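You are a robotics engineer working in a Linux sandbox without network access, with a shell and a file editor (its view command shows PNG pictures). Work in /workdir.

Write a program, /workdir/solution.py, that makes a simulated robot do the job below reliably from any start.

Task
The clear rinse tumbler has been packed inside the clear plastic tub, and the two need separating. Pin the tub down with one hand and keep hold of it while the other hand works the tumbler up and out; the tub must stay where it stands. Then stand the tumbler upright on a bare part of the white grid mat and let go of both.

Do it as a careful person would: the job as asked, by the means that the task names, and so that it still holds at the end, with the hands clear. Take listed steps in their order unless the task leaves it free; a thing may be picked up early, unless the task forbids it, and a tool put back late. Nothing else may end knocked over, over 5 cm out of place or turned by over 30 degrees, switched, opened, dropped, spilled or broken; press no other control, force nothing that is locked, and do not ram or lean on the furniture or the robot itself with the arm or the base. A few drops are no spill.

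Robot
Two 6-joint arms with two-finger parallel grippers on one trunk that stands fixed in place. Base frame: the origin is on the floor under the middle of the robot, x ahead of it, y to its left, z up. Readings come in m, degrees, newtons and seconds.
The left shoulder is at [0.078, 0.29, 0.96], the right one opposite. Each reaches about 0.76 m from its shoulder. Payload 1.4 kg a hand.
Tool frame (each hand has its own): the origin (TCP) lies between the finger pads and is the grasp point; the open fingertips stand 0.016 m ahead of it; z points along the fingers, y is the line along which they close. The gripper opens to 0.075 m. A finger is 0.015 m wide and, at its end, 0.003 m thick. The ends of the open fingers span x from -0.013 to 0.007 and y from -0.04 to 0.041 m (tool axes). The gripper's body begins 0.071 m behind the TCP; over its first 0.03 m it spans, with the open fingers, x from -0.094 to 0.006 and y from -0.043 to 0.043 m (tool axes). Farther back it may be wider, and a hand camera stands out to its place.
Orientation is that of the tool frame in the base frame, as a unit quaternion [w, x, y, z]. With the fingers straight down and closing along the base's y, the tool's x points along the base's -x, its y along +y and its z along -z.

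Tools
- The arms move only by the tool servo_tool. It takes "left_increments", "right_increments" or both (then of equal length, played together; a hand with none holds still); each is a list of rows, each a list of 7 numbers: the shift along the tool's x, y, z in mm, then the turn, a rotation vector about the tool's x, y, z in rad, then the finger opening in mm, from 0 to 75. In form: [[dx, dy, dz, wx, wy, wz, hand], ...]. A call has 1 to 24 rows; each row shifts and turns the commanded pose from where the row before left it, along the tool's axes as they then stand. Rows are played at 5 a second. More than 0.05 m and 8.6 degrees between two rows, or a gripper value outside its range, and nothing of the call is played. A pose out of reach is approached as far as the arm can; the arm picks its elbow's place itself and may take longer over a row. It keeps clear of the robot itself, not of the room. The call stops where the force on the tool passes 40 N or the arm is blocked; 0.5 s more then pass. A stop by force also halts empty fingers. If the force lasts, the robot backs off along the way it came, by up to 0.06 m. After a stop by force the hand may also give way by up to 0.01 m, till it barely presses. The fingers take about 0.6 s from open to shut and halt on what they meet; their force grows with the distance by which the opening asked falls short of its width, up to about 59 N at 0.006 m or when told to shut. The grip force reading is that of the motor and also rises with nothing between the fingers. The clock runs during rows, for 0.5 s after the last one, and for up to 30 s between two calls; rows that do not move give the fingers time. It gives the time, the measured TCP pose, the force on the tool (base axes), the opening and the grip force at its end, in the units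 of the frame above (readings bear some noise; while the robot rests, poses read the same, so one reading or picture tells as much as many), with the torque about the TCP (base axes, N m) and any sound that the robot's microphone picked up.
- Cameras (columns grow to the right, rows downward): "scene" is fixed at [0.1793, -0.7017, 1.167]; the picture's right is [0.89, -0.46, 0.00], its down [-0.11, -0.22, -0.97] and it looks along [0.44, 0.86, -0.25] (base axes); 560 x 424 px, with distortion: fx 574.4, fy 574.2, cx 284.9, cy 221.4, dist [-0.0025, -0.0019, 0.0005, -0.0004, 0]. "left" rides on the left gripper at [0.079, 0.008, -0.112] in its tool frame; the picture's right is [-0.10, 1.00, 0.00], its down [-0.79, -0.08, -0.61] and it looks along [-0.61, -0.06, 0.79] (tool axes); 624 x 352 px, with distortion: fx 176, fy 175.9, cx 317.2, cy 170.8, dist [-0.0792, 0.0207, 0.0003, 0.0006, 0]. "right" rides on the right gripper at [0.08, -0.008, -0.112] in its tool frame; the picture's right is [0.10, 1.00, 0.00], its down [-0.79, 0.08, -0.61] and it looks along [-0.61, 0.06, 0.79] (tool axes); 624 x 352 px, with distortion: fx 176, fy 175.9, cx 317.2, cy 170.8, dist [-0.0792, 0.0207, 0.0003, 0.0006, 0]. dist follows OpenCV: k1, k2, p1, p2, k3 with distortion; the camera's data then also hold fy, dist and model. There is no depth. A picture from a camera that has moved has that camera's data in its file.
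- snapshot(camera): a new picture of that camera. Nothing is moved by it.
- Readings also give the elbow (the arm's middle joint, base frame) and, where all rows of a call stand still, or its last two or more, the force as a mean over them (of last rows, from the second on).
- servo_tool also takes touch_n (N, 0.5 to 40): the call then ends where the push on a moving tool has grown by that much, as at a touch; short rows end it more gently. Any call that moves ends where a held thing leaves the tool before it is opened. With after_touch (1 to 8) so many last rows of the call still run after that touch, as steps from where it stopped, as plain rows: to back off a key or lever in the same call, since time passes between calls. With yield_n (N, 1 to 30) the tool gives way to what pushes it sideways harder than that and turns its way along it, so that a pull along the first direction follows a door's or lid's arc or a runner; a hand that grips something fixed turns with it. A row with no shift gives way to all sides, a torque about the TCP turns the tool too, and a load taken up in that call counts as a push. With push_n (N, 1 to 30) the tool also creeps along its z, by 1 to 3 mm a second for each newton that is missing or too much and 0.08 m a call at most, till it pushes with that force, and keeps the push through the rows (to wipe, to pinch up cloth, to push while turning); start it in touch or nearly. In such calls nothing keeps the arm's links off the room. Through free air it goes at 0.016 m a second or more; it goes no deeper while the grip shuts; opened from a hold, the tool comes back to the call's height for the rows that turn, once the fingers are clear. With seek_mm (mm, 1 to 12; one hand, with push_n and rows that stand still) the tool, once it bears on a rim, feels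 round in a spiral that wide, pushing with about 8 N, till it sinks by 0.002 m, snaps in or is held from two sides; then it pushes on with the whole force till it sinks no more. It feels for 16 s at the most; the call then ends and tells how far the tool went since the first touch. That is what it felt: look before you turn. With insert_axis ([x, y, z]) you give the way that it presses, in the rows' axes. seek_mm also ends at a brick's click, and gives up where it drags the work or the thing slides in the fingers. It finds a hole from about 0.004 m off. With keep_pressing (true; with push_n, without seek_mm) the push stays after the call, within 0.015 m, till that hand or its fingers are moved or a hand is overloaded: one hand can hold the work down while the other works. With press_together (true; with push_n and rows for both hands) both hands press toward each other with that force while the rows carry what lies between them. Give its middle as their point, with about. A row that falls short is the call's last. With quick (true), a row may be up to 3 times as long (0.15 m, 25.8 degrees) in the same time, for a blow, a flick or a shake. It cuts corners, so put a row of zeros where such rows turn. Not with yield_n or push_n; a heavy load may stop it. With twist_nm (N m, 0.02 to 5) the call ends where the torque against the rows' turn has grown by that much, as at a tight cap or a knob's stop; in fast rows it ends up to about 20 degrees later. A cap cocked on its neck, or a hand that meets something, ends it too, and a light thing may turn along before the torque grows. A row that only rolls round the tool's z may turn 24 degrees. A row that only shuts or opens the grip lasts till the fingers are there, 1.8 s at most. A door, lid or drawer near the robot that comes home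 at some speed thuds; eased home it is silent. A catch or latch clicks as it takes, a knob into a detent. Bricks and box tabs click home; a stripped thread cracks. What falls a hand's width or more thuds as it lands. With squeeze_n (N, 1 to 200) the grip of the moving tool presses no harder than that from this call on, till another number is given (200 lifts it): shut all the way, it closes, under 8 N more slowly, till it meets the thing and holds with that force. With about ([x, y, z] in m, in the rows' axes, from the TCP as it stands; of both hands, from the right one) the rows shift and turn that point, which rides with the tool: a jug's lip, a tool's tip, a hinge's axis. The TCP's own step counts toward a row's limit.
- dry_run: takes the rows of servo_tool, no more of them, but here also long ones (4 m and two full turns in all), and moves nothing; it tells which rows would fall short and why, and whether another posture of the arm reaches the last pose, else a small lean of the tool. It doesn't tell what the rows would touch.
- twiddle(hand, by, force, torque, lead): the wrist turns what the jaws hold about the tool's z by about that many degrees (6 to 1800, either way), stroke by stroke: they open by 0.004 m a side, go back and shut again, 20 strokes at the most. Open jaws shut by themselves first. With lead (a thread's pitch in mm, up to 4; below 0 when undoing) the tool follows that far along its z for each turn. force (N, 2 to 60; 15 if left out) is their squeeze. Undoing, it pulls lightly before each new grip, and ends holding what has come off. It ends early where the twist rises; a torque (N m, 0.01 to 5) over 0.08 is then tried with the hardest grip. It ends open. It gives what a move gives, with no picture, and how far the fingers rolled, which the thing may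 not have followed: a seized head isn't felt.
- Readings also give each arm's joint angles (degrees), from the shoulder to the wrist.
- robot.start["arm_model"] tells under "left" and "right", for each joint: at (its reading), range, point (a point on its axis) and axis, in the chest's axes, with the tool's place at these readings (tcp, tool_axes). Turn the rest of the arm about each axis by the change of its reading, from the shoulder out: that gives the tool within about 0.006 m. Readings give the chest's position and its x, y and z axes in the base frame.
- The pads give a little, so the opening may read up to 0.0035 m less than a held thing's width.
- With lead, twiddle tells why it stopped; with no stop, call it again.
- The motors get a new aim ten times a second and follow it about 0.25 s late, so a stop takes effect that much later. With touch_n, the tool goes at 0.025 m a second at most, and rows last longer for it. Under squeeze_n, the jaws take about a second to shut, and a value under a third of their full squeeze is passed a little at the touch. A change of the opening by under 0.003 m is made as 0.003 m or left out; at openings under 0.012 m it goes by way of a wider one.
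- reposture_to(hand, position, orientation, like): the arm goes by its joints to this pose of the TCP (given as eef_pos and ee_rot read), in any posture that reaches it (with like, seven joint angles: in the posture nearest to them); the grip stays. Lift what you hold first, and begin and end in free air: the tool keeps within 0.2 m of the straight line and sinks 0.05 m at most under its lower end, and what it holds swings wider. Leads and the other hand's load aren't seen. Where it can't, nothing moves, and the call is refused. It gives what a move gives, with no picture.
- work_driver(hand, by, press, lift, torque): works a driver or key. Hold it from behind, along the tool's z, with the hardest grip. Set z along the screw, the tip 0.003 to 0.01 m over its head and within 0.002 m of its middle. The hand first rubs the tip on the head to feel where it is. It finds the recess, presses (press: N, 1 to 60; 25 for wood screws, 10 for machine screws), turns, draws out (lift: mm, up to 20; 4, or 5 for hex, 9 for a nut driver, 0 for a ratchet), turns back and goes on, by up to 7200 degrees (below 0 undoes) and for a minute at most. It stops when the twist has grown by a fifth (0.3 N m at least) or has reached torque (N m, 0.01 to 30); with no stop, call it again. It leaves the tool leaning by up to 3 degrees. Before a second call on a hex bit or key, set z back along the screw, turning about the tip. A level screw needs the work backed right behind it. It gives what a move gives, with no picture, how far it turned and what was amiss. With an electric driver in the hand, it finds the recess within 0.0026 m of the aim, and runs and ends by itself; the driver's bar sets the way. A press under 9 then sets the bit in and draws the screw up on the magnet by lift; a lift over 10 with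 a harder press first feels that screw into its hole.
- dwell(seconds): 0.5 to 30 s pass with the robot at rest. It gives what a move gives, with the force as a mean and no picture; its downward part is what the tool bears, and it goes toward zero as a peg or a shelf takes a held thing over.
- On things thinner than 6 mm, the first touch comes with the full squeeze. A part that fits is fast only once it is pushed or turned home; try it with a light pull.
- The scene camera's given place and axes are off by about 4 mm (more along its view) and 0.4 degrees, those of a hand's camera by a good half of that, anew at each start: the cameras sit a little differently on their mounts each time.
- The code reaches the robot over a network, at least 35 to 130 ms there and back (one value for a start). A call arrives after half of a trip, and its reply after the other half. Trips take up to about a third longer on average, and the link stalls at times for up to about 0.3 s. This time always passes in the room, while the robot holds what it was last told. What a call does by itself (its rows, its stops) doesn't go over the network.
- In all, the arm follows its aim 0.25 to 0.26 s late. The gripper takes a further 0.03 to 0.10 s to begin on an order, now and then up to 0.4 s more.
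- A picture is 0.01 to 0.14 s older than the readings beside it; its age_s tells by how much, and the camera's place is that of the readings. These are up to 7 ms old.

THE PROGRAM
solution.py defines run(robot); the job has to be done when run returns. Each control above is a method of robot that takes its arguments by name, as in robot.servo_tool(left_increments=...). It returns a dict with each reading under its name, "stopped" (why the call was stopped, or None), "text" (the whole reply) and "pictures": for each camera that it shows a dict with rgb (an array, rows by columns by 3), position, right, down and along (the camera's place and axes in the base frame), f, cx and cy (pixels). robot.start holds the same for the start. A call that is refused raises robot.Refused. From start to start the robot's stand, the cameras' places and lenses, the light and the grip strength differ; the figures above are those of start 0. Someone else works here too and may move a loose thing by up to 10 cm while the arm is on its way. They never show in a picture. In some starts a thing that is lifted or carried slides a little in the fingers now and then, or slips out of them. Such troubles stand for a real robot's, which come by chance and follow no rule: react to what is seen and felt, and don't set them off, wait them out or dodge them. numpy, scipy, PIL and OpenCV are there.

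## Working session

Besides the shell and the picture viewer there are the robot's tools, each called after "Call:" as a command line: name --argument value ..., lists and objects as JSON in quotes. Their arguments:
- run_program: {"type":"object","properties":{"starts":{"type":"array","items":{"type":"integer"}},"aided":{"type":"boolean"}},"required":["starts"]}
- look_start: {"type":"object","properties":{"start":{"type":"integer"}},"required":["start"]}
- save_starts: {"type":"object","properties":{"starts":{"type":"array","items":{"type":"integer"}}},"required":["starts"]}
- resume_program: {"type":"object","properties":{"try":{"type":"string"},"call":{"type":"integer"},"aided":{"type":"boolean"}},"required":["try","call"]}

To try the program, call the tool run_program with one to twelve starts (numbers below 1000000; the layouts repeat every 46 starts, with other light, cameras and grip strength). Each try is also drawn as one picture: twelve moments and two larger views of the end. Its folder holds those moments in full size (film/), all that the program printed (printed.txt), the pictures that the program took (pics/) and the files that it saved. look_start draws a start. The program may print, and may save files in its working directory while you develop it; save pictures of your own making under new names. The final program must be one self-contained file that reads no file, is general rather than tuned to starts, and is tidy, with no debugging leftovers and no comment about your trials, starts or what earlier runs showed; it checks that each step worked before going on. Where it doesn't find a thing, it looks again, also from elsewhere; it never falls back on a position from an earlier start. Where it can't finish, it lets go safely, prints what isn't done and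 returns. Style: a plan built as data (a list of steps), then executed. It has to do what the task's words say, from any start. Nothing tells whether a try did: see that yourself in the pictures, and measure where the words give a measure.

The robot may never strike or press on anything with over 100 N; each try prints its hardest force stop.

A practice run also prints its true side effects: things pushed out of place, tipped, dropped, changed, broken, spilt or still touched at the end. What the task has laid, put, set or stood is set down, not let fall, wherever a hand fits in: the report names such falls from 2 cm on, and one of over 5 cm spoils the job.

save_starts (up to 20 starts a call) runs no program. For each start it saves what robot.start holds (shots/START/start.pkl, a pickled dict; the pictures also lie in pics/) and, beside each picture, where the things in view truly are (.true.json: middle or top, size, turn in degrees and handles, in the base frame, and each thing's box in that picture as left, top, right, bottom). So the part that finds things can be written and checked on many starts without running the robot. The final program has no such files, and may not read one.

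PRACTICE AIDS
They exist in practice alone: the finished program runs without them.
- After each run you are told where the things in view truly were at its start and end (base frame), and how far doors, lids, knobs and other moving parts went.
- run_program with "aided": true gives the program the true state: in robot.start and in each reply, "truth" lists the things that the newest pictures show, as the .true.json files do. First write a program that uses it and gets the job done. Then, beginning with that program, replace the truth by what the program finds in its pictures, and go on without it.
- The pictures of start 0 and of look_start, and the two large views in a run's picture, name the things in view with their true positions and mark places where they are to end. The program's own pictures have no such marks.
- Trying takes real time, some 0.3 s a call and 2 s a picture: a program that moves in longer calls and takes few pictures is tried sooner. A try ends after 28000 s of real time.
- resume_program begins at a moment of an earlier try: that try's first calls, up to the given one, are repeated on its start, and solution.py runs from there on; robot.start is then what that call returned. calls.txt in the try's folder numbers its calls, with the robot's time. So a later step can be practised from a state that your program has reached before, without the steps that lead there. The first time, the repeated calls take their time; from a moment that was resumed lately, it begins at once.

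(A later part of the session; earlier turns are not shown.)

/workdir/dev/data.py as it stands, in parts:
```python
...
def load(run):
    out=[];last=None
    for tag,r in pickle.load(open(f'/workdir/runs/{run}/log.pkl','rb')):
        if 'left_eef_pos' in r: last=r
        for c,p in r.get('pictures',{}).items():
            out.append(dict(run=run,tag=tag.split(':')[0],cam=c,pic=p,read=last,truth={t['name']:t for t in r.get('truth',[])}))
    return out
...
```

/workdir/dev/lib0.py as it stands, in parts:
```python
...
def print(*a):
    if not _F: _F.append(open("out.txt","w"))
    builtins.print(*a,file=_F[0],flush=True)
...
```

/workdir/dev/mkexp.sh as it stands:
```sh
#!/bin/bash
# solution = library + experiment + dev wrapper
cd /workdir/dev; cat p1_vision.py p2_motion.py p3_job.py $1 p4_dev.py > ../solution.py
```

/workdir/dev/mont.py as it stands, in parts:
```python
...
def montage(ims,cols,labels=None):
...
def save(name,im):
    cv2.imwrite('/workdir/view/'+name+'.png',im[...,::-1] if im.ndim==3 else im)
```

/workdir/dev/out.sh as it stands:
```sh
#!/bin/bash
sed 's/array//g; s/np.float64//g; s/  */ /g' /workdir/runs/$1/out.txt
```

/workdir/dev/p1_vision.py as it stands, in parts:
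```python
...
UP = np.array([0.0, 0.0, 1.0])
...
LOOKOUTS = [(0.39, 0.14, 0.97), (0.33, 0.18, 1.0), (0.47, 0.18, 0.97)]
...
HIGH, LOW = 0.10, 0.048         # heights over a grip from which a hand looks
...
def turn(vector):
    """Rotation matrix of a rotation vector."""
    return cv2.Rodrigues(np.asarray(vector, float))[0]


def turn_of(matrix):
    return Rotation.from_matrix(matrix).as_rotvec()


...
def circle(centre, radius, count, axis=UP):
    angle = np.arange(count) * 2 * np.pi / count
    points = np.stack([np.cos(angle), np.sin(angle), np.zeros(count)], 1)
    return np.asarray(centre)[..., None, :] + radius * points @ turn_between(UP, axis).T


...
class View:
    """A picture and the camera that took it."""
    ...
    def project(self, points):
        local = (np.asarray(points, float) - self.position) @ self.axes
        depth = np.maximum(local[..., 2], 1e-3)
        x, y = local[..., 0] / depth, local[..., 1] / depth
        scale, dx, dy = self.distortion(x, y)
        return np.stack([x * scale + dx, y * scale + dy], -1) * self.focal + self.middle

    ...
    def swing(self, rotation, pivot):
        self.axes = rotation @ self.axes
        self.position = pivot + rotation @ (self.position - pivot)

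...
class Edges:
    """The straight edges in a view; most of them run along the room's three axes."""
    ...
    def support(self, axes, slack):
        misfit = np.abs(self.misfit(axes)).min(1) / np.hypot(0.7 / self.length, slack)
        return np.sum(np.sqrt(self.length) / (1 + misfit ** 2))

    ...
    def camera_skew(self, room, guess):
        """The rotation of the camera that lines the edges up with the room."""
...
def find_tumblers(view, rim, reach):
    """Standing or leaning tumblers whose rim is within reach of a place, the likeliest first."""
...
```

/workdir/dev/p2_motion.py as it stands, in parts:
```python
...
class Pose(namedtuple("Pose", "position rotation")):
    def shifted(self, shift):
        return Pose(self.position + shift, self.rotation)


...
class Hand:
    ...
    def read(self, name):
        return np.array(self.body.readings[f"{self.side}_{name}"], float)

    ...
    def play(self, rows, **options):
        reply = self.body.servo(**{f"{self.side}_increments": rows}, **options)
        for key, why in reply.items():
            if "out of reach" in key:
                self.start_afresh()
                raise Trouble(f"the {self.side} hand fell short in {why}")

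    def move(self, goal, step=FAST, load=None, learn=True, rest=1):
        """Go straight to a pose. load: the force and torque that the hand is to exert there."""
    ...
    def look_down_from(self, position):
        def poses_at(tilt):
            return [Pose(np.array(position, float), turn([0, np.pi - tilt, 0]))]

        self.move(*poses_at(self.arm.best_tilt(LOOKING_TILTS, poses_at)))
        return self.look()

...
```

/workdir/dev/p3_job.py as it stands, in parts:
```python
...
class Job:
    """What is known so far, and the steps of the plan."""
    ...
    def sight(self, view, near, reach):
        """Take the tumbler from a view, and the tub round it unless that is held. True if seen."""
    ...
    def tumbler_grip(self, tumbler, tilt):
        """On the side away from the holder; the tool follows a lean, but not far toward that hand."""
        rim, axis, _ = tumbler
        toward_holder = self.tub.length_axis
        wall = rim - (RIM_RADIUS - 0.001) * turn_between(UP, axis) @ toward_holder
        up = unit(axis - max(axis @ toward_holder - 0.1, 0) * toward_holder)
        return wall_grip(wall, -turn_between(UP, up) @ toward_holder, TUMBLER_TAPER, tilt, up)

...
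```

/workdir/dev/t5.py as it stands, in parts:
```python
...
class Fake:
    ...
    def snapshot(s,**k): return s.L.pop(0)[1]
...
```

```bash
cd /workdir; dev/out.sh 028_start138 | grep -v pull | cut -c1-190 | head -64; cd dev; cat > t30.py <<'EOF'
import sys;sys.path.insert(0,'/workdir');import pickle,numpy as np,solution as S,glob
np.set_printoptions(precision=3,suppress=True,linewidth=200)
for r in('028_start138','028_start139','028_start137'):
    L=pickle.load(open(f'/workdir/runs/{r}/log.pkl','rb'));st=L[0][1]
    print(r,st['chest position'],st['left_eef_pos'],st['left_joint angles'],st['arm_model']['left']['point'][0])
L=pickle.load(open(f'/workdir/runs/028_start138/log.pkl','rb'))
print([ (t[:8],r['left_joint angles']) for t,r in L if 'left_joint angles' in r and t.endswith('tool') and t[:5] in('find ','carry')])
print(L[0][1]['arm_model']['left']['range'])
EOF
python t30.py; rm -rf ../__pycache__
```

```text
STEP find the tumbler
 #1 2.5 l move [0.3884 0.1395 0.9696] e[-1.6 -0.5 -0.4] [-0. 0.6 0.2] F[-0.9, -1.0, 1.9] w0.0259 g0.0 bru[0.495, -0.005, 0.811] y90.0 t0 box[0.495, -0.03, 0.79] y90.0 t0
 look left skew [-3.3 -4.8 0.3]
 sight [0.5022 0.0055 0.8488] [-0. 0.] 0.76 [ 0.505 -0.0181 0.7518] [-0.108 -0.994] 0.59
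STEP find a bare part of the mat
 #3 4.8 l move [0.3907 0.1408 0.9691] e[ 0.7 0.8 -0.9] [ 0.1 -0.3 -0.3] F[-4.2, 1.8, -1.4] w0.0259 g0.1 bru[0.495, -0.005, 0.811] y90.0 t0 box[0.495, -0.03, 0.79] y90.0 t0
 look left skew [-3.7 -4.7 0.4]
 place [0.626 0.184 0.7589]
TROUBLE find a bare part of the mat the left hand cannot reach [0.586 0.184 0.909]
 #5 6.5 l open [0.3908 0.1408 0.9692] F[-3.5, 2.6, -1.6] w0.0259 g0.1 bru[0.495, -0.005, 0.811] y90.0 t0 box[0.495, -0.03, 0.79] y90.0 t0
 #6 8.3 r open [ 0.2588 -0.0883 1.0138] F[0.3, -0.5, -0.4] w0.0259 g0.0 bru[0.495, -0.005, 0.811] y90.0 t0 box[0.495, -0.03, 0.79] y90.0 t0
STEP find the tumbler
 look left skew [-3.5 -4.8 0.4]
 sight [0.5025 0.0036 0.8505] [0. 0.] 0.8 [ 0.5048 -0.0205 0.7535] [-0.098 -0.995] 0.54
STEP find a bare part of the mat
 #8 9.9 l move [0.3909 0.1403 0.9696] e[ 0.9 0.3 -0.4] [-0. -0.1 0.1] F[-3.9, 2.2, -2.2] w0.0259 g0.1 bru[0.495, -0.005, 0.811] y90.0 t0 box[0.495, -0.03, 0.79] y90.0 t0
 look left skew [-3.7 -4.8 0.5]
 place [0.632 0.1615 0.76 ]
TROUBLE find a bare part of the mat the left hand cannot reach [0.592 0.162 0.91 ]
 #10 11.6 l open [0.391 0.1403 0.9697] F[-2.7, 3.3, -1.4] w0.0259 g0.1 bru[0.495, -0.005, 0.811] y90.0 t0 box[0.495, -0.03, 0.79] y90.0 t0
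 #11 12.9 r open [ 0.2588 -0.0883 1.0138] F[0.3, -0.2, 0.0] w0.0259 g0.0 bru[0.495, -0.005, 0.811] y90.0 t0 box[0.495, -0.03, 0.79] y90.0 t0
STEP find the tumbler
 look left skew [-3.4 -4.7 0.6]
 sight [0.5019 0.0029 0.8503] [ 0. -0.] 0.77 [ 0.5029 -0.0207 0.7533] [-0.114 -0.993] 0.5
STEP find a bare part of the mat
 #13 14.6 l move [0.3887 0.1401 0.9707] e[-1.3 0.1 0.7] [ 0.1 0.3 -0.2] F[0.1, 0.1, -0.2] w0.0259 g0.1 bru[0.495, -0.005, 0.811] y90.0 t0 box[0.495, -0.03, 0.79] y90.0 t0
 look left skew [-3.6 -4.8 0.4]
 place [0.614 0.166 0.759]
 #15 17.4 l move [0.5696 0.167 0.8938] e[ -4.4 1. -15.2] [0.7 1.9 0.2] F[12.4, -4.3, 0.7] w0.0259 g0.1 bru[0.495, -0.005, 0.811] y90.0 t0 box[0.495, -0.03, 0.79] y90.0 t0
 look left skew [ -4.1 -11.6 0.5]
 chosen [0.602 0.1795 0.7225] 0.0588
STEP reach for the tumbler
 #17 21.0 r move [ 0.4745 -0.1927 0.9007] e[ 0.7 0.7 -0.6] [-0.1 -0.4 -0.2] F[-2.7, -0.2, 0.6] w0.0259 g0.1 bru[0.495, -0.005, 0.811] y90.0 t0 box[0.495, -0.03, 0.79] y90.0 t0
 #18 23.2 l move [0.5065 0.0387 0.9503] e[ 4.8 -1.3 13. ] [-1.4 -1.8 0.1] F[-0.6, 0.5, -2.4] w0.0259 g0.1 bru[0.495, -0.005, 0.811] y90.0 t0 box[0.495, -0.03, 0.79] y90.0 t0
 look left skew [-3.4 -4.5 0.5]
 sight [0.5045 0.0008 0.8535] [-0. 0.] 0.94 [ 0.5046 -0.0237 0.7565] [ 0.001 -1. ] 0.62
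 tilt 32.0
 #20 25.3 l move [0.4972 0.0393 0.8872] e[-2.9 1.7 -1.4] [ 0.2 0.3 -0.2] F[-5.4, 5.6, -2.6] w0.0259 g0.0 bru[0.495, -0.005, 0.811] y90.0 t0 box[0.495, -0.03, 0.79] y90.0 t0
 look left skew [-1.9 -2.5 0.9]
 close [ 0.5136 -0.0042 0.8633] [-0. -0.] 0.9 [ 9.1 -4.9 9.8]
 #22 27.7 l move [0.5136 0.029 0.8682] e[ 4.4 -3.6 5.9] [-0.1 -0.6 0.3] F[4.1, -2.9, 2.6] w0.0259 g0.0 bru[0.495, -0.005, 0.811] y90.0 t0 box[0.495, -0.03, 0.79] y90.0 t0
 #23 29.1 l move [0.5182 0.0301 0.8653] e[ 9. -2.5 15. ] [-0. -2. 0.5] F[-1.5, 2.3, 4.8] w0.0259 g0.1 bru[0.498, -0.005, 0.812] y88.0 t2 box[0.497, -0.031, 0.79] y88.0 t0
 #24 30.4 l move [0.5177 0.0315 0.8634] e[ 8.5 -1.1 13.1] [-0.1 -2.5 0.2] F[0.9, -1.2, 6.6] w0.0259 g0.6 bru[0.499, -0.004, 0.812] y88.0 t4 box[0.498, -0.031, 0.79] y88.0 t0
 #25 31.8 l move [0.5179 0.0326 0.8628] e[ 8.7 -0. 12.5] [-0.2 -2.7 0.4] F[-1.0, 0.6, 9.6] w0.0259 g0.7 bru[0.499, -0.003, 0.813] y88.0 t6 box[0.498, -0.031, 0.79] y88.0 t0
STEP pin the tub
 #26 33.6 r move [ 0.5036 -0.1059 0.9161] e[-2.2 -2.4 1.8] [0. 0.2 0.2] F[-5.3, -3.3, -1.5] w0.0259 g0.1 bru[0.5, -0.002, 0.814] y87.0 t7 box[0.498, -0.031, 0.79] y88.0 t0
 look right skew [-0.1 1.9 3.1]
 close [0.4981 0.0062 0.8659] [1.7 6.7] 0.88 [-15.5 10.3 2.6]
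 #28 35.6 r move [ 0.4897 -0.0938 0.86 ] e[ 0. -0.6 -4.9] [-0.4 0.7 -0.2] F[5.2, 2.1, 0.2] w0.0259 g0.0 bru[0.5, -0.002, 0.815] y87.0 t9 box[0.498, -0.032, 0.79] y88.0 t0
 #29 36.6 r move [ 0.4903 -0.0934 0.8656] e[ 0.6 -0.2 0.7] [0.1 0. 0. ] F[3.1, 1.7, 0.2] w0.0259 g0.1 bru[0.5, -0.002, 0.815] y87.0 t10 box[0.498, -0.032, 0.79] y87.0 t0
 #30 38.6 r move [ 0.4914 -0.0922 0.8403] e[ 1.7 1. 11.4] [ 0.3 -1.1 0.1] F[3.8, 1.4, 5.9] w0.0259 g0.2 bru[0.5, -0.002, 0.815] y87.0 t11 box[0.498, -0.032, 0.79] y87.0 t0
TROUBLE pin the tub the right hand met something above the wall
 #31 40.0 l open [0.5196 0.0373 0.8609] F[-0.1, 2.4, 8.4] w0.0259 g1.3 bru[0.5, -0.002, 0.816] y87.0 t12 box[0.498, -0.032, 0.79] y87.0 t0
 #32 41.9 l move [0.5008 0.0379 0.8709] e[-18.8 0.6 -30. ] [-0. 6.2 -0.5] F[-2.5, 3.2, -0.8] w0.0259 g0.1 bru[0.498, -0.001, 0.816] y88.0 t13 box[0.497, -0.032, 0.79] y89.0 t0
 #33 43.5 l move [0.4667 0.0388 0.9209] e[ -0.9 -2. -11.5] [ 0.5 1.3 -0.5] F[0.2, 0.5, -3.5] w0.0259 g0.2 bru[0.498, 0.0, 0.817] y88.0 t13 box[0.497, -0.032, 0.79] y89.0 t0
 #34 44.8 r open [ 0.4919 -0.0919 0.8404] F[3.5, 0.9, 6.7] w0.0259 g0.1 bru[0.498, 0.0, 0.817] y88.0 t14 box[0.497, -0.032, 0.79] y89.0 t0
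 #35 46.8 r move [ 0.4915 -0.0914 0.8798] e[-0.4 0.5 -0.6] [-0.2 -0.1 0.2] F[0.7, 0.5, -2.3] w0.0259 g0.1 bru[0.498, 0.0, 0.817] y88.0 t14 box[0.497, -0.032, 0.79] y89.0 t0
 #36 48.3 r move [ 0.4781 -0.098 0.947 ] e[ 0.3 -0.4 -1.2] [0.1 0. 0. ] F[-0.2, 0.2, -2.6] w0.0259 g0.2 bru[0.498, 0.0, 0.817] y88.0 t14 box[0.497, -0.032, 0.79] y89.0 t0
STEP find the tumbler
 look left skew [-3.4 -4.8 1.3]
 sight [0.5082 0.0196 0.857 ] [ 1.4 13.5] 1.03 [ 0.5043 -0.0221 0.7544] [ 0.003 -1. ] 0.44
STEP find a bare part of the mat
STEP reach for the tumbler
 #38 51.1 r move [ 0.4977 -0.1945 0.905 ] e[1.5 2.5 2.6] [ 0.3 -0.3 -0.3] F[2.3, 0.8, 1.9] w0.0259 g0.0 bru[0.498, 0.0, 0.817] y88.0 t14 box[0.497, -0.032, 0.79] y89.0 t0
028_start138 [-0.0, -0.0001, 0.96] [0.2426, 0.1273, 1.0341] [37.6, 4.1, 0.0, 87.9, 88.2, 90.5, 37.5] [0.06, 0.3, -0.0409]
028_start139 [0.0, 0.0002, 0.96] [0.3024, 0.1436, 1.0134] [28.8, 12.3, 0.0, 83.3, 84.3, 90.3, 28.8] [0.06, 0.3, -0.0409]
028_start137 [0.0002, -0.0002, 0.9601] [0.2571, 0.0941, 1.014] [40.6, 9.9, 0.0, 86.0, 83.6, 90.2, 40.5] [0.06, 0.3, -0.0409]
[('find the', [28.1, 8.8, 0.0, 97.8, 51.5, 101.2, 26.2]), ('find a b', [28.3, 13.6, 0.0, 91.5, 57.9, 102.0, 25.1]), ('find a b', [28.3, 13.6, 0.0, 91.5, 57.9, 102.0, 25.1]), ('find a b', [28.3, 13.6, 0.0, 91.5, 57.9, 102.0, 25.1]), ('find a b', [28.4, 13.9, 0.0, 91.0, 58.4, 102.3, 25.5]), ('find a b', [28.4, 13.9, 0.0, 91.0, 58.4, 102.3, 25.5]), ('find a b', [28.4, 13.9, 0.0, 90.9, 58.4, 102.4, 25.5]), ('find a b', [28.4, 13.9, 0.0, 90.7, 59.0, 101.9, 25.2]), ('find a b', [16.3, 61.2, 0.0, 31.4, 70.8, 98.9, 13.8]), ('carry it', [21.0, 41.7, 0.0, 65.0, 47.5, 98.1, 17.0]), ('carry it', [21.1, 55.2, 0.0, 40.2, 59.0, 98.4, 17.9]), ('carry it', [21.1, 55.5, 0.0, 40.7, 59.4, 98.3, 18.3]), ('carry it', [21.0, 53.8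, 0.0, 44.6, 56.6, 98.4, 17.9]), ('carry it', [21.1, 53.3, 0.0, 43.2, 57.4, 98.9, 18.2]), ('carry it', [20.9, 53.2, 0.0, 56.9, 44.0, 98.4, 18.3]), ('carry it', [21.0, 55.4, 0.0, 57.9, 41.4, 98.6, 18.0]), ('carry it', [21.0, 55.2, 0.0, 58.4, 40.8, 98.6, 18.1]), ('carry it', [21.0, 55.1, 0.0, 58.7, 40.6, 98.6, 18.1]), ('carry it', [21.0, 55.3, 0.0, 58.3, 40.8, 98.7, 18.0]), ('carry it', [21.0, 55.5, 0.0, 58.3, 40.3, 98.6, 18.0]), ('carry it', [20.9, 56.0, 0.0, 49.9, 48.3, 98.6, 17.9]), ('carry it', [21.9, 43.2, 0.0, 59.4, 51.3, 99.0, 18.8]), ('carry it', [21.9, 43.2, 0.0, 59.4, 51.2, 99.0, 18.8]), ('carry it', [21.9, 43.2, 0.0, 59.4, 51.2, 99.0, 18.8]), ('carry it', [21.9, 43.2, 0.0, 59.4, 51.2, 99.0, 18.8]), ('carry it', [22.0, 43.1, 0.0, 59.4, 51.2, 99.0, 18.8])]
[[-148.0, 173.0], [-88.0, 118.0], [0.0, 0.0], [2.0, 175.0], [-88.0, 88.0], [2.0, 178.0], [-118.0, 118.0]]
```

```bash
cd /workdir/dev; cat > t31.py <<'EOF'
import sys;sys.path.insert(0,'/workdir/dev')
from t8 import *
np.set_printoptions(precision=1)
ims=[]
for run in ('027_start138','028_start138'):
    L=pickle.load(open(f'/workdir/runs/{run}/log.pkl','rb'));n=0;print(run)
    for t,r in L[1:]:
        if t=='note':
            if r['side']=='left' and r['want'] is not None and r['step'][:4] in('reac','find') and n<26: print('  ',n,'q',np.degrees(r['angles']),'err',np.degrees(r['angles']-r['want']),'drag',np.degrees(r['drag']),'bias',np.degrees(r['bias']))
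            continue
        n+=1
        if t.endswith('snapshot') and 'left' in r['pictures'] and n<26:
            v=View(r['pictures']['left']);print('  ',n,'skew',np.degrees(turn_of(Edges(v).camera_skew(np.eye(3),np.eye(3)))),'T',r.get('left_wrist_torque'),'F',r.get('left_force'))
            if run[2]=='8' and n in(16,21):ims.append(v.rgb)
save('m',montage(ims,2))
EOF
python t31.py
```

```text
027_start138
   1 q [  28.2    8.8   98.    51.3  101.5   26. ] err [ 0.1  0.2 -0.2  0.4 -0.   0.2] drag [-0.1  0.6  0.4 -0.3  0.2 -0.2] bias [ 0.  0.  0.  0.  0.  0.]
   2 skew [-3.6 -4.8  0.7] T None F None
   3 q [  28.4   13.8   91.2   58.2  102.3   25.3] err [-0.1 -0.1  0.4 -0.5 -0.1 -0.2] drag [ 0.1  0.6 -0.4  0.3  0.2 -0.2] bias [-0.1 -0.2  0.2 -0.4  0.  -0.2]
   4 skew [-3.5 -4.7  0.6] T None F None
   5 q [ 16.7  62.2  28.5  72.6  98.9  14.4] err [ 0.1  1.4 -0.8  1.4  0.2  0.3] drag [-0.1  0.6 -0.4  0.3 -0.2 -0.2] bias [-0.  -0.1 -0.2  0.1  0.1  0. ]
   6 skew [ -4.3 -11.6   0.9] T None F None
   8 q [ 30.9  51.1  38.6  70.9  98.2  23.5] err [-0.2 -1.4  0.6 -0.5 -0.3 -0.2] drag [ 0.1 -0.6 -0.4  0.3 -0.1  0.2] bias [-0.1 -1.5  0.6 -1.3 -0.1 -0.3]
   9 skew [-2.5 -3.9  1. ] T None F None
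   10 q [  32.9   42.7   68.4   44.6  104.5   29.7] err [-0.1 -0.4  1.7 -1.3  0.  -0.2] drag [ 0.1 -0.6  0.4 -0.3  0.2  0.2] bias [ 0.1 -0.2  0.  -0.9  0.2 -0.1]
   11 skew [-1.9 -2.6  1.2] T None F None
   13 q [  32.8   42.3   59.    53.4  104.5   30. ] err [-0.1  0.3 -1.1  0.2  0.   0.3] drag [ 0.1 -0.5 -0.4  0.3  0.2  0.2] bias [ 0.1  0.2 -1.7  0.5  0.2  0.2]
   14 q [  34.8   35.    57.5   62.4  105.3   31.4] err [-0.3 -0.   0.1 -0.4 -0.2 -0.7] drag [ 0.1 -0.6 -0.4  0.3  0.2  0.2] bias [ 0.2 -0.1 -0.6  0.2  0.2 -0.2]
   18 skew [-3.3 -4.   1.3] T None F None
   20 q [  33.5   41.6   58.7   56.5  105.3   30.4] err [ 0.6  0.1 -0.4  1.   0.3  0.9] drag [-0.1  0.6  0.4 -0.3 -0.2 -0.2] bias [ 0.4 -0.1 -0.7  0.6  0.4  0.6]
   21 skew [-3.6 -4.5  0.8] T None F None
   22 q [  32.9   42.6   67.9   45.6  105.4   30. ] err [ 0.  -0.5  0.2 -0.6  0.1 -0.3] drag [-0.1  0.6  0.4 -0.3 -0.2 -0.2] bias [-0.2 -0.2 -0.4 -0.3  0.1 -0.4]
   23 skew [-3.5 -4.7  0.9] T None F None
   24 q [  32.9   44.7   73.3   38.9  105.5   30.5] err [ 0.  -0.1  0.2 -0.1  0.3  0.1] drag [-0.1  0.6  0.4 -0.3 -0.2  0.2] bias [-0.2  0.3 -0.6  0.3 -0.  -0. ]
   25 q [  32.7   45.7   74.    37.7  105.2   30.4] err [-0.2  0.1 -0.5  0.8  0.   0.1] drag [-0.1  0.6  0.4 -0.3 -0.2 -0.2] bias [-0.2  0.3 -0.6  0.3 -0.  -0. ]
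028_start138
   1 q [  28.1    8.8   97.8   51.6  101.3   26.2] err [ 0.   0.3 -0.3  0.7 -0.2  0.4] drag [-0.1  0.6  0.4 -0.3  0.2 -0.2] bias [ 0.  0.  0.  0.  0.  0.]
   2 skew [-3.2 -4.8  0.6] T None F None
   3 q [  28.3   13.6   91.4   57.9  102.1   25.1] err [-0.1 -0.2  0.5 -0.6  0.  -0.5] drag [ 0.1  0.6 -0.4  0.3  0.2 -0.2] bias [-0.  -0.3  0.3 -0.7  0.2 -0.4]
   4 skew [-3.6 -4.7  0.6] T None F None
   7 skew [-3.5 -4.8  0.7] T None F None
   8 q [  28.4   13.9   90.9   58.4  102.3   25.4] err [-0.1  0.   0.1 -0.3  0.  -0.1] drag [ 0.1  0.6 -0.4  0.3  0.2  0.2] bias [ 0.  -0.1 -0.1 -0.1  0.2  0.1]
   9 skew [-3.7 -4.8  0.7] T None F None
   12 skew [-3.4 -4.7  0.8] T None F None
   13 q [  28.5   13.8   90.7   59.   102.    25.2] err [ 0.   0.  -0.2  0.5 -0.2 -0.1] drag [ 0.1  0.  -0.   0.3 -0.2 -0.2] bias [ 0.1 -0.1 -0.2  0.2  0.1  0.2]
   14 skew [-3.6 -4.8  0.7] T None F None
   15 q [ 16.3  61.1  31.6  70.7  98.8  13.8] err [ 0.1  0.8  1.8 -0.5  0.2  0.3] drag [-0.1  0.6 -0.4  0.3 -0.2 -0.2] bias [ 0.1 -0.1 -0.  -0.3  0.3  0.3]
   16 skew [ -4.  -11.5   0.8] T None F None
   18 q [ 30.9  51.2  37.6  70.4  97.7  23.3] err [-0.2 -1.  -0.8 -0.4 -0.2  0.1] drag [ 0.1 -0.4 -0.4  0.3 -0.2  0.2] bias [ 0.  -0.9 -1.8  0.1  0.1  0. ]
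   19 skew [-3.3 -4.5  0.8] T None F None
   20 q [  33.2   42.6   68.2   46.   104.6   29.4] err [-0.  -0.6  1.2 -0.4 -0.1 -0.2] drag [ 0.1 -0.6  0.4 -0.3  0.2  0.2] bias [ 0.3  0.1 -0.9  0.6  0.3 -0.1]
   21 skew [-1.8 -2.5  1.2] T None F None
   22 q [  33.1   45.    69.3   39.2  104.7   29.4] err [ 0.2  0.6 -2.3  1.2  0.4  0.3] drag [-0.1  0.6  0.4 -0.3 -0.2 -0.2] bias [ 0.3  0.7 -2.1  1.   0.4  0.1]
   23 q [  33.    44.9   70.6   36.8  105.4   29.1] err [ 0.1 -0.2 -2.6  1.   1.2 -0.1] drag [-0.1  0.6  0.4 -0.3 -0.2 -0.2] bias [ 0.3  0.7 -2.1  1.   0.4  0.1]
   24 q [  33.    44.3   72.4   35.1  105.5   28.7] err [ 0.  -0.8 -0.8 -0.6  1.2 -0.4] drag [-0.1  0.6  0.4 -0.3 -0.2  0. ] bias [ 0.2  0.8  0.4 -0.1 -0.8  0.2]
   25 q [  32.9   44.    73.1   34.4  105.5   28.8] err [-0.1 -1.1 -0.  -1.3  1.2 -0.4] drag [-0.1  0.6  0.4  0.3 -0.2  0.2] bias [ 0.2  1.7  1.2  0.6 -2.   0.6]
```

View /workdir/runs/028_start138/film.png

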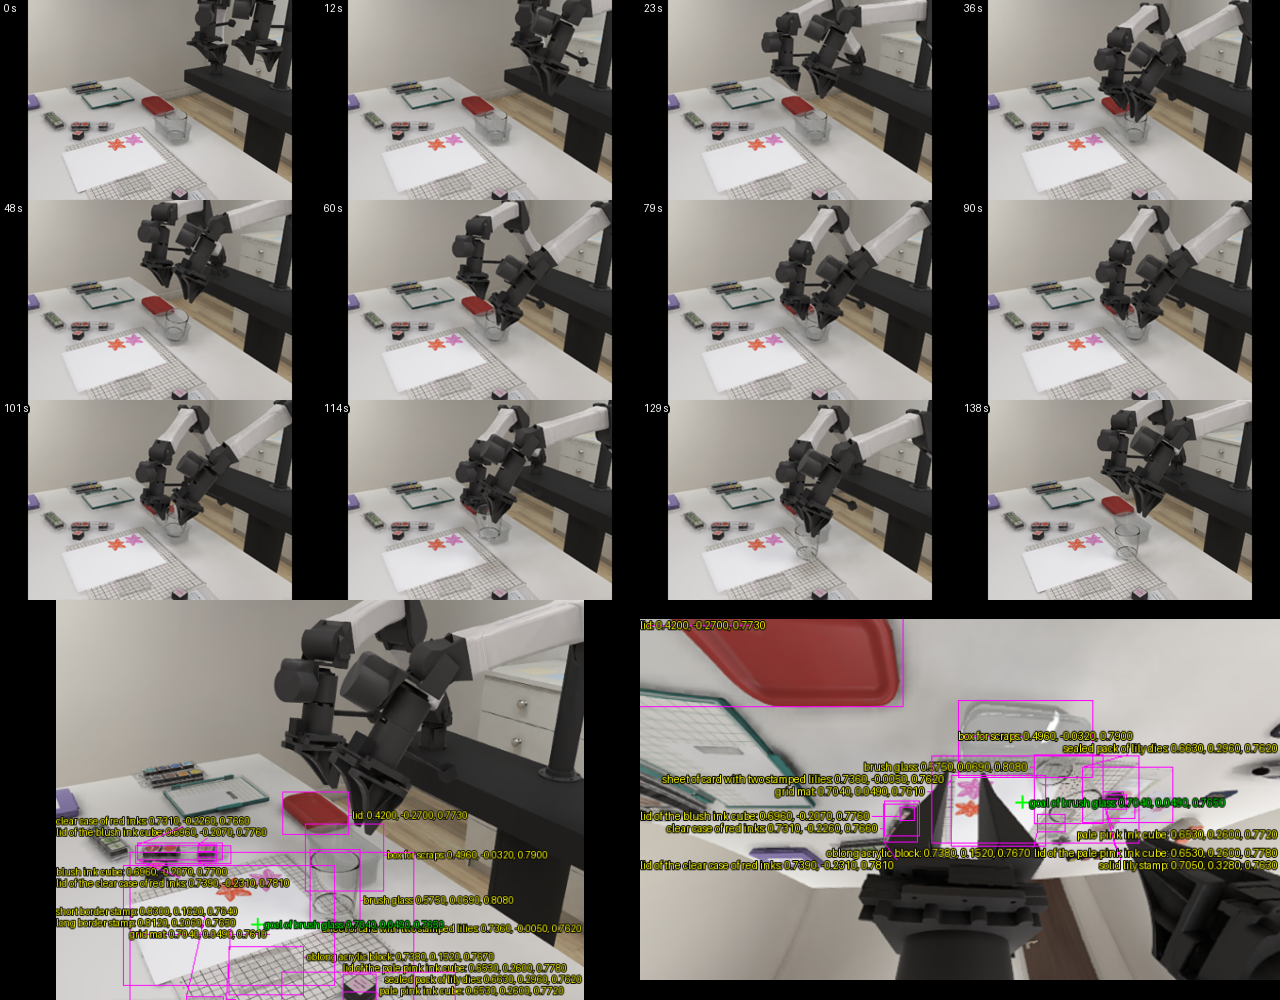

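```bash
cd /workdir/dev; cat > t32.py <<'EOF'
import sys;sys.path.insert(0,'/workdir/dev')
from t8 import *
np.set_printoptions(precision=1)
ims=[]
for run,k in (('028_start138',16),('028_start138',21),('028_start138',19)):
    L=[x for x in pickle.load(open(f'/workdir/runs/{run}/log.pkl','rb'))[1:] if x[0]!='note']
    r=L[k-1][1];p=r['pictures']['left'];v=View(p);E=Edges(v);sk=turn_of(E.camera_skew(np.eye(3),np.eye(3)))
    print(k,p['age_s'],np.degrees(sk),[int(E.support(turn(-(np.r_[sk[0],np.radians(a),sk[2]])),0.007)) for a in range(-14,1)],r.get('left_eef_pos'),L[k-2][1]['left_eef_pos'],p['position'],r['text'][:150])
    v.swing(turn(sk),np.array(L[k-2][1]['left_eef_pos']))
    im=cv2.resize(v.rgb,None,fx=1.5,fy=1.5)
    for t in r['truth']:
        q=v.project(np.array(t['centre'])+[0.008,0.004,-0.005]);cv2.circle(im,(int(q[0]*1.5),int(q[1]*1.5)),3,(0,255,0),1)
    ims.append(im[:400])
save('m',montage(ims[:2],1))
EOF
python t32.py
```

```text
16 0.014 [ -4.  -11.5   0.8] [417, 424, 440, 432, 405, 393, 385, 375, 364, 354, 346, 340, 335, 333, 334] None [0.5696, 0.167, 0.8938] [ 0.5  0.2  1. ] taken
21 0.036 [-1.8 -2.5  1.2] [328, 336, 336, 339, 341, 345, 354, 365, 381, 402, 432, 465, 466, 412, 376] None [0.4972, 0.0393, 0.8872] [ 0.4  0.   1. ] taken
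19 0.034 [-3.3 -4.5  0.8] [368, 375, 384, 396, 406, 421, 439, 445, 461, 479, 481, 446, 416, 391, 371] None [0.5065, 0.0387, 0.9503] [ 0.4  0.1  1. ] taken
```

View /workdir/view/m.png

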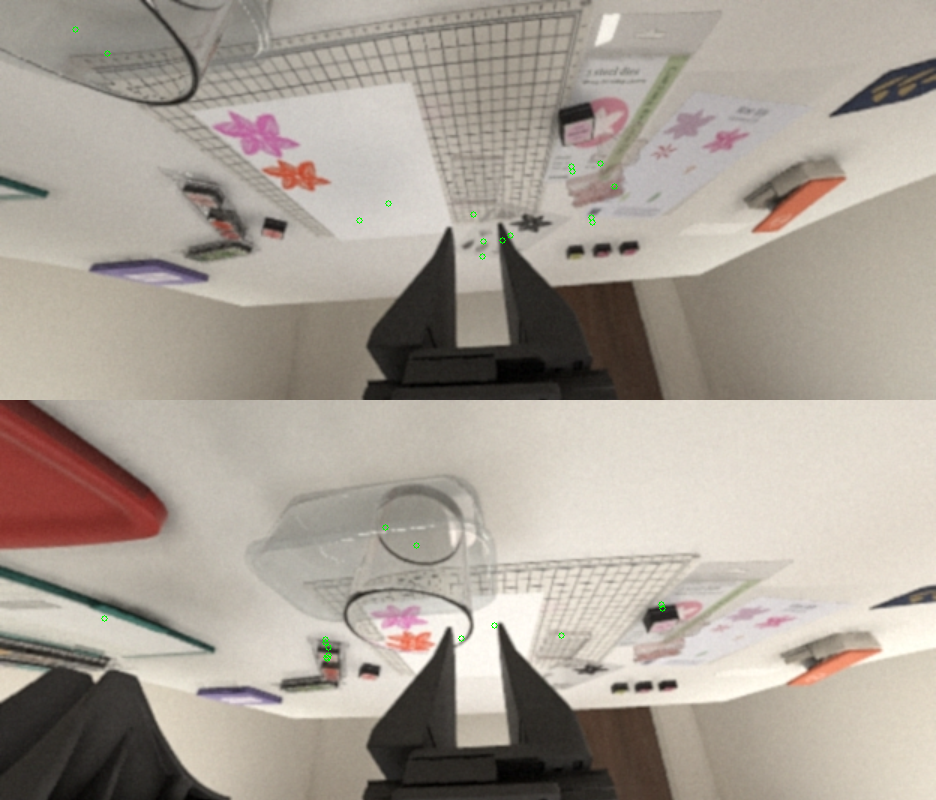

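```bash
cd /workdir/dev; cat > t33.py <<'EOF'
import sys;sys.path.insert(0,'/workdir/dev')
from t8 import *
np.set_printoptions(precision=1)
def pose(r,s='left'):return np.array(r[s+'_eef_pos']),Rotation.from_quat(np.roll(r[s+'_ee_rot'],-1)).as_matrix()
for run in ('028_start138','028_start137'):
    L=[x for x in pickle.load(open(f'/workdir/runs/{run}/log.pkl','rb')) if x[0]!='note']
    p0,R0=pose(L[0][1]);v0=View(L[0][1]['pictures']['left']);off=(v0.position-p0)@R0;Rc=R0.T@v0.axes;last=L[0][1]
    for n,(t,r) in enumerate(L[:23]):
        if 'left_eef_pos' in r:
            last=r;print(n,r['time'],np.array(r['left_eef_pos'])*1000,r['left_joint angles'])
        elif 'left' in r.get('pictures',{}):
            v=View(r['pictures']['left']);R=v.axes@Rc.T;p=v.position-R@off;pl,Rl=pose(last)
            print(n,'   snap',(p-pl)*1000,np.degrees(turn_of(R@Rl.T)),r['pictures']['left']['age_s'],[k for k in r if k not in('pictures','truth')])
EOF
python t33.py | awk 'NR>14 && NR<38'
```

```text
14    snap [ 0.6  0.  -0. ] [-0. -0. -0.] 0.022 ['stopped', 'text', 'taken']
15 17.4 [ 569.6  167.   893.8] [16.3, 61.2, 0.0, 31.4, 70.8, 98.9, 13.8]
16    snap [-0.4  0.  -2.3] [ 0.1  0.3 -0. ] 0.014 ['stopped', 'text', 'taken']
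17 21.0 [ 571.6  166.5  895.5] [16.3, 60.9, 0.0, 31.6, 70.2, 98.9, 13.8]
18 23.2 [ 506.5   38.7  950.3] [30.9, 51.5, 0.0, 37.2, 70.7, 97.7, 23.3]
19    snap [ 0.5 -0.3 -0.2] [ 0. -0. -0.] 0.034 ['stopped', 'text', 'taken']
20 25.3 [ 497.2   39.3  887.2] [33.2, 42.7, 0.0, 68.0, 46.2, 104.7, 29.4]
21    snap [ 0.2 -0.3 -0.2] [ 0.1  0.  -0.1] 0.036 ['stopped', 'text', 'taken']
22 27.7 [ 513.6   29.   868.2] [33.2, 45.1, 0.0, 69.1, 39.2, 104.7, 29.4]
0 0.0 [  257.1    94.1  1014. ] [40.6, 9.9, 0.0, 86.0, 83.6, 90.2, 40.5]
1 2.3 [ 389.9  139.9  971.1] [28.2, 8.3, 0.0, 98.4, 50.6, 101.6, 25.8]
2    snap [ 0.3  0.2  0.2] [-0.   0.1 -0. ] 0.02 ['stopped', 'text', 'taken']
3 4.5 [ 390.5  139.3  968. ] [27.5, 7.3, 0.0, 100.5, 47.9, 99.4, 23.3]
4    snap [ 0.1  0.4  0.3] [ 0.  0. -0.] 0.035 ['stopped', 'text', 'taken']
5 7.0 [ 522.3  158.4  923. ] [17.8, 32.8, 0.0, 76.6, 44.1, 96.1, 15.1]
6    snap [ 0.4  0.1  0.3] [-0.1  0.  -0. ] 0.028 ['stopped', 'text', 'taken']
7 10.3 [ 522.5  158.5  923.1] [17.7, 32.8, 0.0, 76.5, 44.1, 96.1, 15.1]
8 12.7 [ 439.4   31.4  946. ] [38.6, 23.8, 0.0, 86.6, 40.0, 107.7, 35.1]
9    snap [ 0.8  0.3  0.1] [-0. -0.  0.] 0.017 ['stopped', 'text', 'taken']
10 14.9 [ 433.5   23.9  901.4] [39.4, 25.5, 0.0, 94.4, 30.4, 106.7, 35.5]
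11    snap [ 0.2 -0.3  0.2] [-0.1  0.1 -0. ] 0.048 ['stopped', 'text', 'taken']
12 17.5 [ 430.6   21.4  862.5] [39.7, 28.0, 0.0, 100.1, 21.9, 106.3, 35.5]
13 18.7 [ 430.4   21.9  850.1] [39.8, 28.9, 0.0, 102.0, 18.7, 106.7, 35.5]
```

```bash
cd /workdir/dev; cat > e9.py <<'EOF'

def run(robot):
    job = Job(robot); h = job.picker
    job.sight(h.look_down_from(LOOKOUTS[0]), [0.45, 0], 0.28)
    def looks(tag, n=3):
        for k in range(n):
            v = View(h.body.robot.snapshot(camera='left')['pictures']['left'])
            sk = Edges(v).camera_skew(np.eye(3), np.eye(3)); v.swing(sk, h.pose.position)
            f = find_tumblers(v, job.tumbler.rim, 0.04)
            print(tag, k, np.degrees(turn_of(sk)).round(1), np.degrees(h.angles).round(1), (f[0].rim * 1000).round() if f else None, h.read('force'))
            h.body.readings.update(h.body.robot.dwell(seconds=1.5))
    R = turn([0, np.pi - np.radians(25), 0])
    h.move(Pose(np.array([0.574, 0.166, 0.909]), R)); looks('stretch')
    h.move(Pose(np.array([0.52, 0.166, 0.909]), R)); looks('back', 2)
    h.move(Pose(np.array([0.574, 0.166, 0.909]), R), 0.005); looks('slowstretch', 2)
    job.tub = job.tub._replace(length_axis=np.array([0, -1., 0]))
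    g = job.tumbler_grip(job.tumbler, np.radians(32)); g2 = job.tumbler_grip(job.tumbler, np.radians(26))
    h.move(g2.shifted(HIGH * UP)); looks('high', 2)
    h.move(g.shifted(LOW * UP)); looks('low')
    h.move(g.shifted(HIGH * UP)); looks('high', 1)
    h.move(g.shifted(LOW * UP)); looks('low', 1)
EOF
./mkexp.sh e9.py
```

```text
(no output)
```

Call:
run_program --starts '[138]' --aided true

```text
start 138: the program ran to its end; ended at 54 s after 37 calls; force stops 0; side effects: none; picture: runs/029_start138/film.png
truly, at the start (base frame, m): box for scraps middle [0.495, -0.03, 0.79], turned 90.0 degrees; brush glass middle [0.495, -0.005, 0.811], turned 90.0 degrees; grid mat middle [0.704, 0.049, 0.761], turned 90.0 degrees; lid middle [0.42, -0.27, 0.773], turned 90.0 degrees
truly, at the end (base frame, m): box for scraps middle [0.495, -0.03, 0.79], turned 90.0 degrees; brush glass middle [0.495, -0.005, 0.811], turned 90.0 degrees; grid mat middle [0.704, 0.049, 0.761], turned 90.0 degrees; sheet of card with two stamped lilies middle [0.736, -0.005, 0.762], its own corners [[0.874, -0.115, 0.762], [0.877, 0.101, 0.762], [0.598, 0.105, 0.762], [0.594, -0.11, 0.762]], 100% lying open; oblong acrylic block middle [0.738, 0.152, 0.767], turned 82.0 degrees; lid of the pale pink ink cube middle [0.653, 0.26, 0.778], turned 102.0 degrees; pale pink ink cube middle [0.653, 0.26, 0.772], turned 102.0 degrees; lid middle [0.42, -0.27, 0.773], turned 90.0 degrees; lid of the blush ink cube middle [0.696, -0.207, 0.776], turned 60.0 degrees; blush ink cube middle [0.696, -0.207, 0.77], turned 60.0 degrees; sealed pack of lily dies middle [0.663, 0.296, 0.762], turned 86.0 degrees; clear case of red inks middle [0.731, -0.226, 0.766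], turned 60.0 degrees; lid of the clear case of red inks middle [0.739, -0.231, 0.781], turned to -0.0 degrees (shut 0.0, open 150.0); short border stamp middle [0.83, 0.162, 0.764], turned 152.0 degrees; long border stamp middle [0.812, 0.206, 0.765], turned 62.0 degrees; solid lily stamp middle [0.705, 0.328, 0.763], turned 22.0 degrees
truly, parts that move: lid of the clear case of red inks turns from 0 (shut) to 150 (open) degrees: -0 at the start, -0 to -0 on the way, -0 at the end
stretch 0 [ -4.1 -11.2   0.9] [16.1 60.8 30.  71.9 98.4 13.5] None [ 5.5 -2.6  2.1]
stretch 1 [-2.2 -5.3  0.9] [16.  61.6 30.1 71.3 98.5 13.6] [510.  -2. 855.] [11.5 -4.3  1.9]
stretch 2 [-2.1 -5.1  0.9] [16.  61.6 30.1 71.4 98.5 13.6] [511.  -2. 854.] [11.1 -3.4  1.4]
back 0 [-0.5  1.2  0.9] [18.  37.4 68.3 52.  99.4 15.2] None [-10.3   4.7  -2.5]
back 1 [-2.5 -5.1  0.8] [18.  37.8 67.8 52.6 99.4 15.2] [502.  -0. 850.] [-8.2  3.7 -2.1]
slowstretch 0 [ -4.7 -12.5   0.8] [16.4 64.  26.7 75.3 98.6 13.7] None [-6.4  1.8 -0.7]
slowstretch 1 [-2.2 -5.1  0.7] [16.4 64.6 26.8 74.2 98.7 13.7] [514.  -3. 857.] [10.5 -3.1  0.9]
high 0 [0.9 2.  1.1] [ 31.6  46.6  44.4  67.2 101.3  29.4] [531. -14. 894.] [-11.9   7.2  -5.7]
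high 1 [-3.1 -4.8  1.3] [ 31.6  46.6  43.8  67.4 101.3  29.4] [505.   3. 852.] [-9.5  6.5 -3.6]
low 0 [-3.3 -4.7  1.5] [ 32.8  43.5  70.1  45.  104.5  29.7] [504.   2. 851.] [-1.2  2.2 -2.3]
low 1 [-3.3 -4.4  1.7] [ 32.8  43.5  70.   45.1 104.5  29.7] [504.   2. 851.] [ 0.6  0.6 -1.2]
low 2 [-3.2 -4.6  1.5] [ 32.8  43.5  69.9  45.2 104.5  29.7] [504.   2. 851.] [ 0.1  0.5 -1.7]
high 0 [-3.4 -4.3  0.9] [ 33.   42.2  58.   56.5 105.   29.2] [503.   4. 851.] [ 0.2  0.  -0.7]
low 0 [-3.4 -4.5  1. ] [ 33.   41.7  68.7  45.4 104.8  29.4] [504.   4. 850.] [ 0.6 -0.6  2. ]
```

```bash
cd /workdir/dev; cat > e9.py <<'EOF'

def run(robot):
    import time
    job = Job(robot); h = job.picker
    h.look_down_from(LOOKOUTS[0]); R = turn([0, np.pi - np.radians(25), 0]); out = []
    def snap(tag):
        out.append((tag, h.body.robot.snapshot(camera='left')['pictures']['left']))
    A, B = Pose(np.array([0.574, 0.166, 0.909]), R), Pose(np.array([0.52, 0.166, 0.909]), R)
    h.move(A)
    for k in range(6): snap(f'A seq{k}'); time.sleep(0.15)
    h.move(B, rest=4); snap('B rest4'); snap('B again')
    h.move(A, rest=8); snap('A rest8'); snap('A again')
    h.move(B); h.body.readings.update(h.body.robot.dwell(seconds=0.5)); snap('B dwell.5')
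    h.move(A); h.body.readings.update(h.body.robot.dwell(seconds=0.5)); snap('A dwell.5')
    h.move(B); h.play([[0] * 6 + [26]]); snap('B zero row')
    h.move(A); time.sleep(1.5); snap('A sleep1.5')
    for tag, p in out:
        print(tag, p['age_s'], np.degrees(turn_of(Edges(View(p)).camera_skew(np.eye(3), np.eye(3)))).round(1))
EOF
./mkexp.sh e9.py
```

```text
(no output)
```

Call:
run_program --starts '[138]'

```text
start 138: the program ran to its end; ended at 22 s after 26 calls; force stops 0; side effects: none; picture: runs/030_start138/film.png
truly, at the start (base frame, m): box for scraps middle [0.495, -0.03, 0.79], turned 90.0 degrees; brush glass middle [0.495, -0.005, 0.811], turned 90.0 degrees; grid mat middle [0.704, 0.049, 0.761], turned 90.0 degrees; lid middle [0.42, -0.27, 0.773], turned 90.0 degrees
truly, at the end (base frame, m): box for scraps middle [0.495, -0.03, 0.79], turned 90.0 degrees; brush glass middle [0.495, -0.005, 0.811], turned 90.0 degrees; grid mat middle [0.704, 0.049, 0.761], turned 90.0 degrees; lid of the pale pink ink cube middle [0.653, 0.26, 0.778], turned 102.0 degrees; pale pink ink cube middle [0.653, 0.26, 0.772], turned 102.0 degrees; oblong acrylic block middle [0.738, 0.152, 0.767], turned 82.0 degrees; sealed pack of lily dies middle [0.663, 0.296, 0.762], turned 86.0 degrees; solid lily stamp middle [0.705, 0.328, 0.763], turned 22.0 degrees; sheet of card with two stamped lilies middle [0.736, -0.005, 0.762], its own corners [[0.874, -0.115, 0.762], [0.877, 0.101, 0.762], [0.598, 0.105, 0.762], [0.594, -0.11, 0.762]], 100% lying open; long border stamp middle [0.812, 0.206, 0.765], turned 62.0 degrees; lily shading stamp middle [0.771, 0.32, 0.775], turned -66.0 degrees; square acrylic block middle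 [0.771, 0.32, 0.768], turned 114.0 degrees; short border stamp middle [0.83, 0.162, 0.764], turned 152.0 degrees; bud cluster stamp middle [0.832, 0.193, 0.764], turned 62.0 degrees; lid middle [0.42, -0.27, 0.773], turned 90.0 degrees; stamen stamp middle [0.892, 0.156, 0.764], turned 62.0 degrees
A seq0 0.026 [ -4.5 -11.3   0.6]
A seq1 0.035 [ -4.5 -12.5   0.9]
A seq2 0.021 [ -4.7 -13.4   1. ]
A seq3 0.03 [ -4.9 -14.6   1.3]
A seq4 0.039 [ -5.1 -13.8   0.6]
A seq5 0.015 [ -4.5 -12.5   0.9]
B rest4 0.043 [-0.9 -0.1  0.8]
B again 0.036 [-0.9 -0.1  0.7]
A rest8 0.045 [ -4.7 -11.6   0.9]
A again 0.015 [ -3.9 -11.    0.8]
B dwell.5 0.024 [-0.7  0.4  1.1]
A dwell.5 0.028 [ -4.9 -14.3   0.9]
B zero row 0.032 [-1.7 -1.   1. ]
A sleep1.5 0.02 [-3.6 -9.4  1. ]
```

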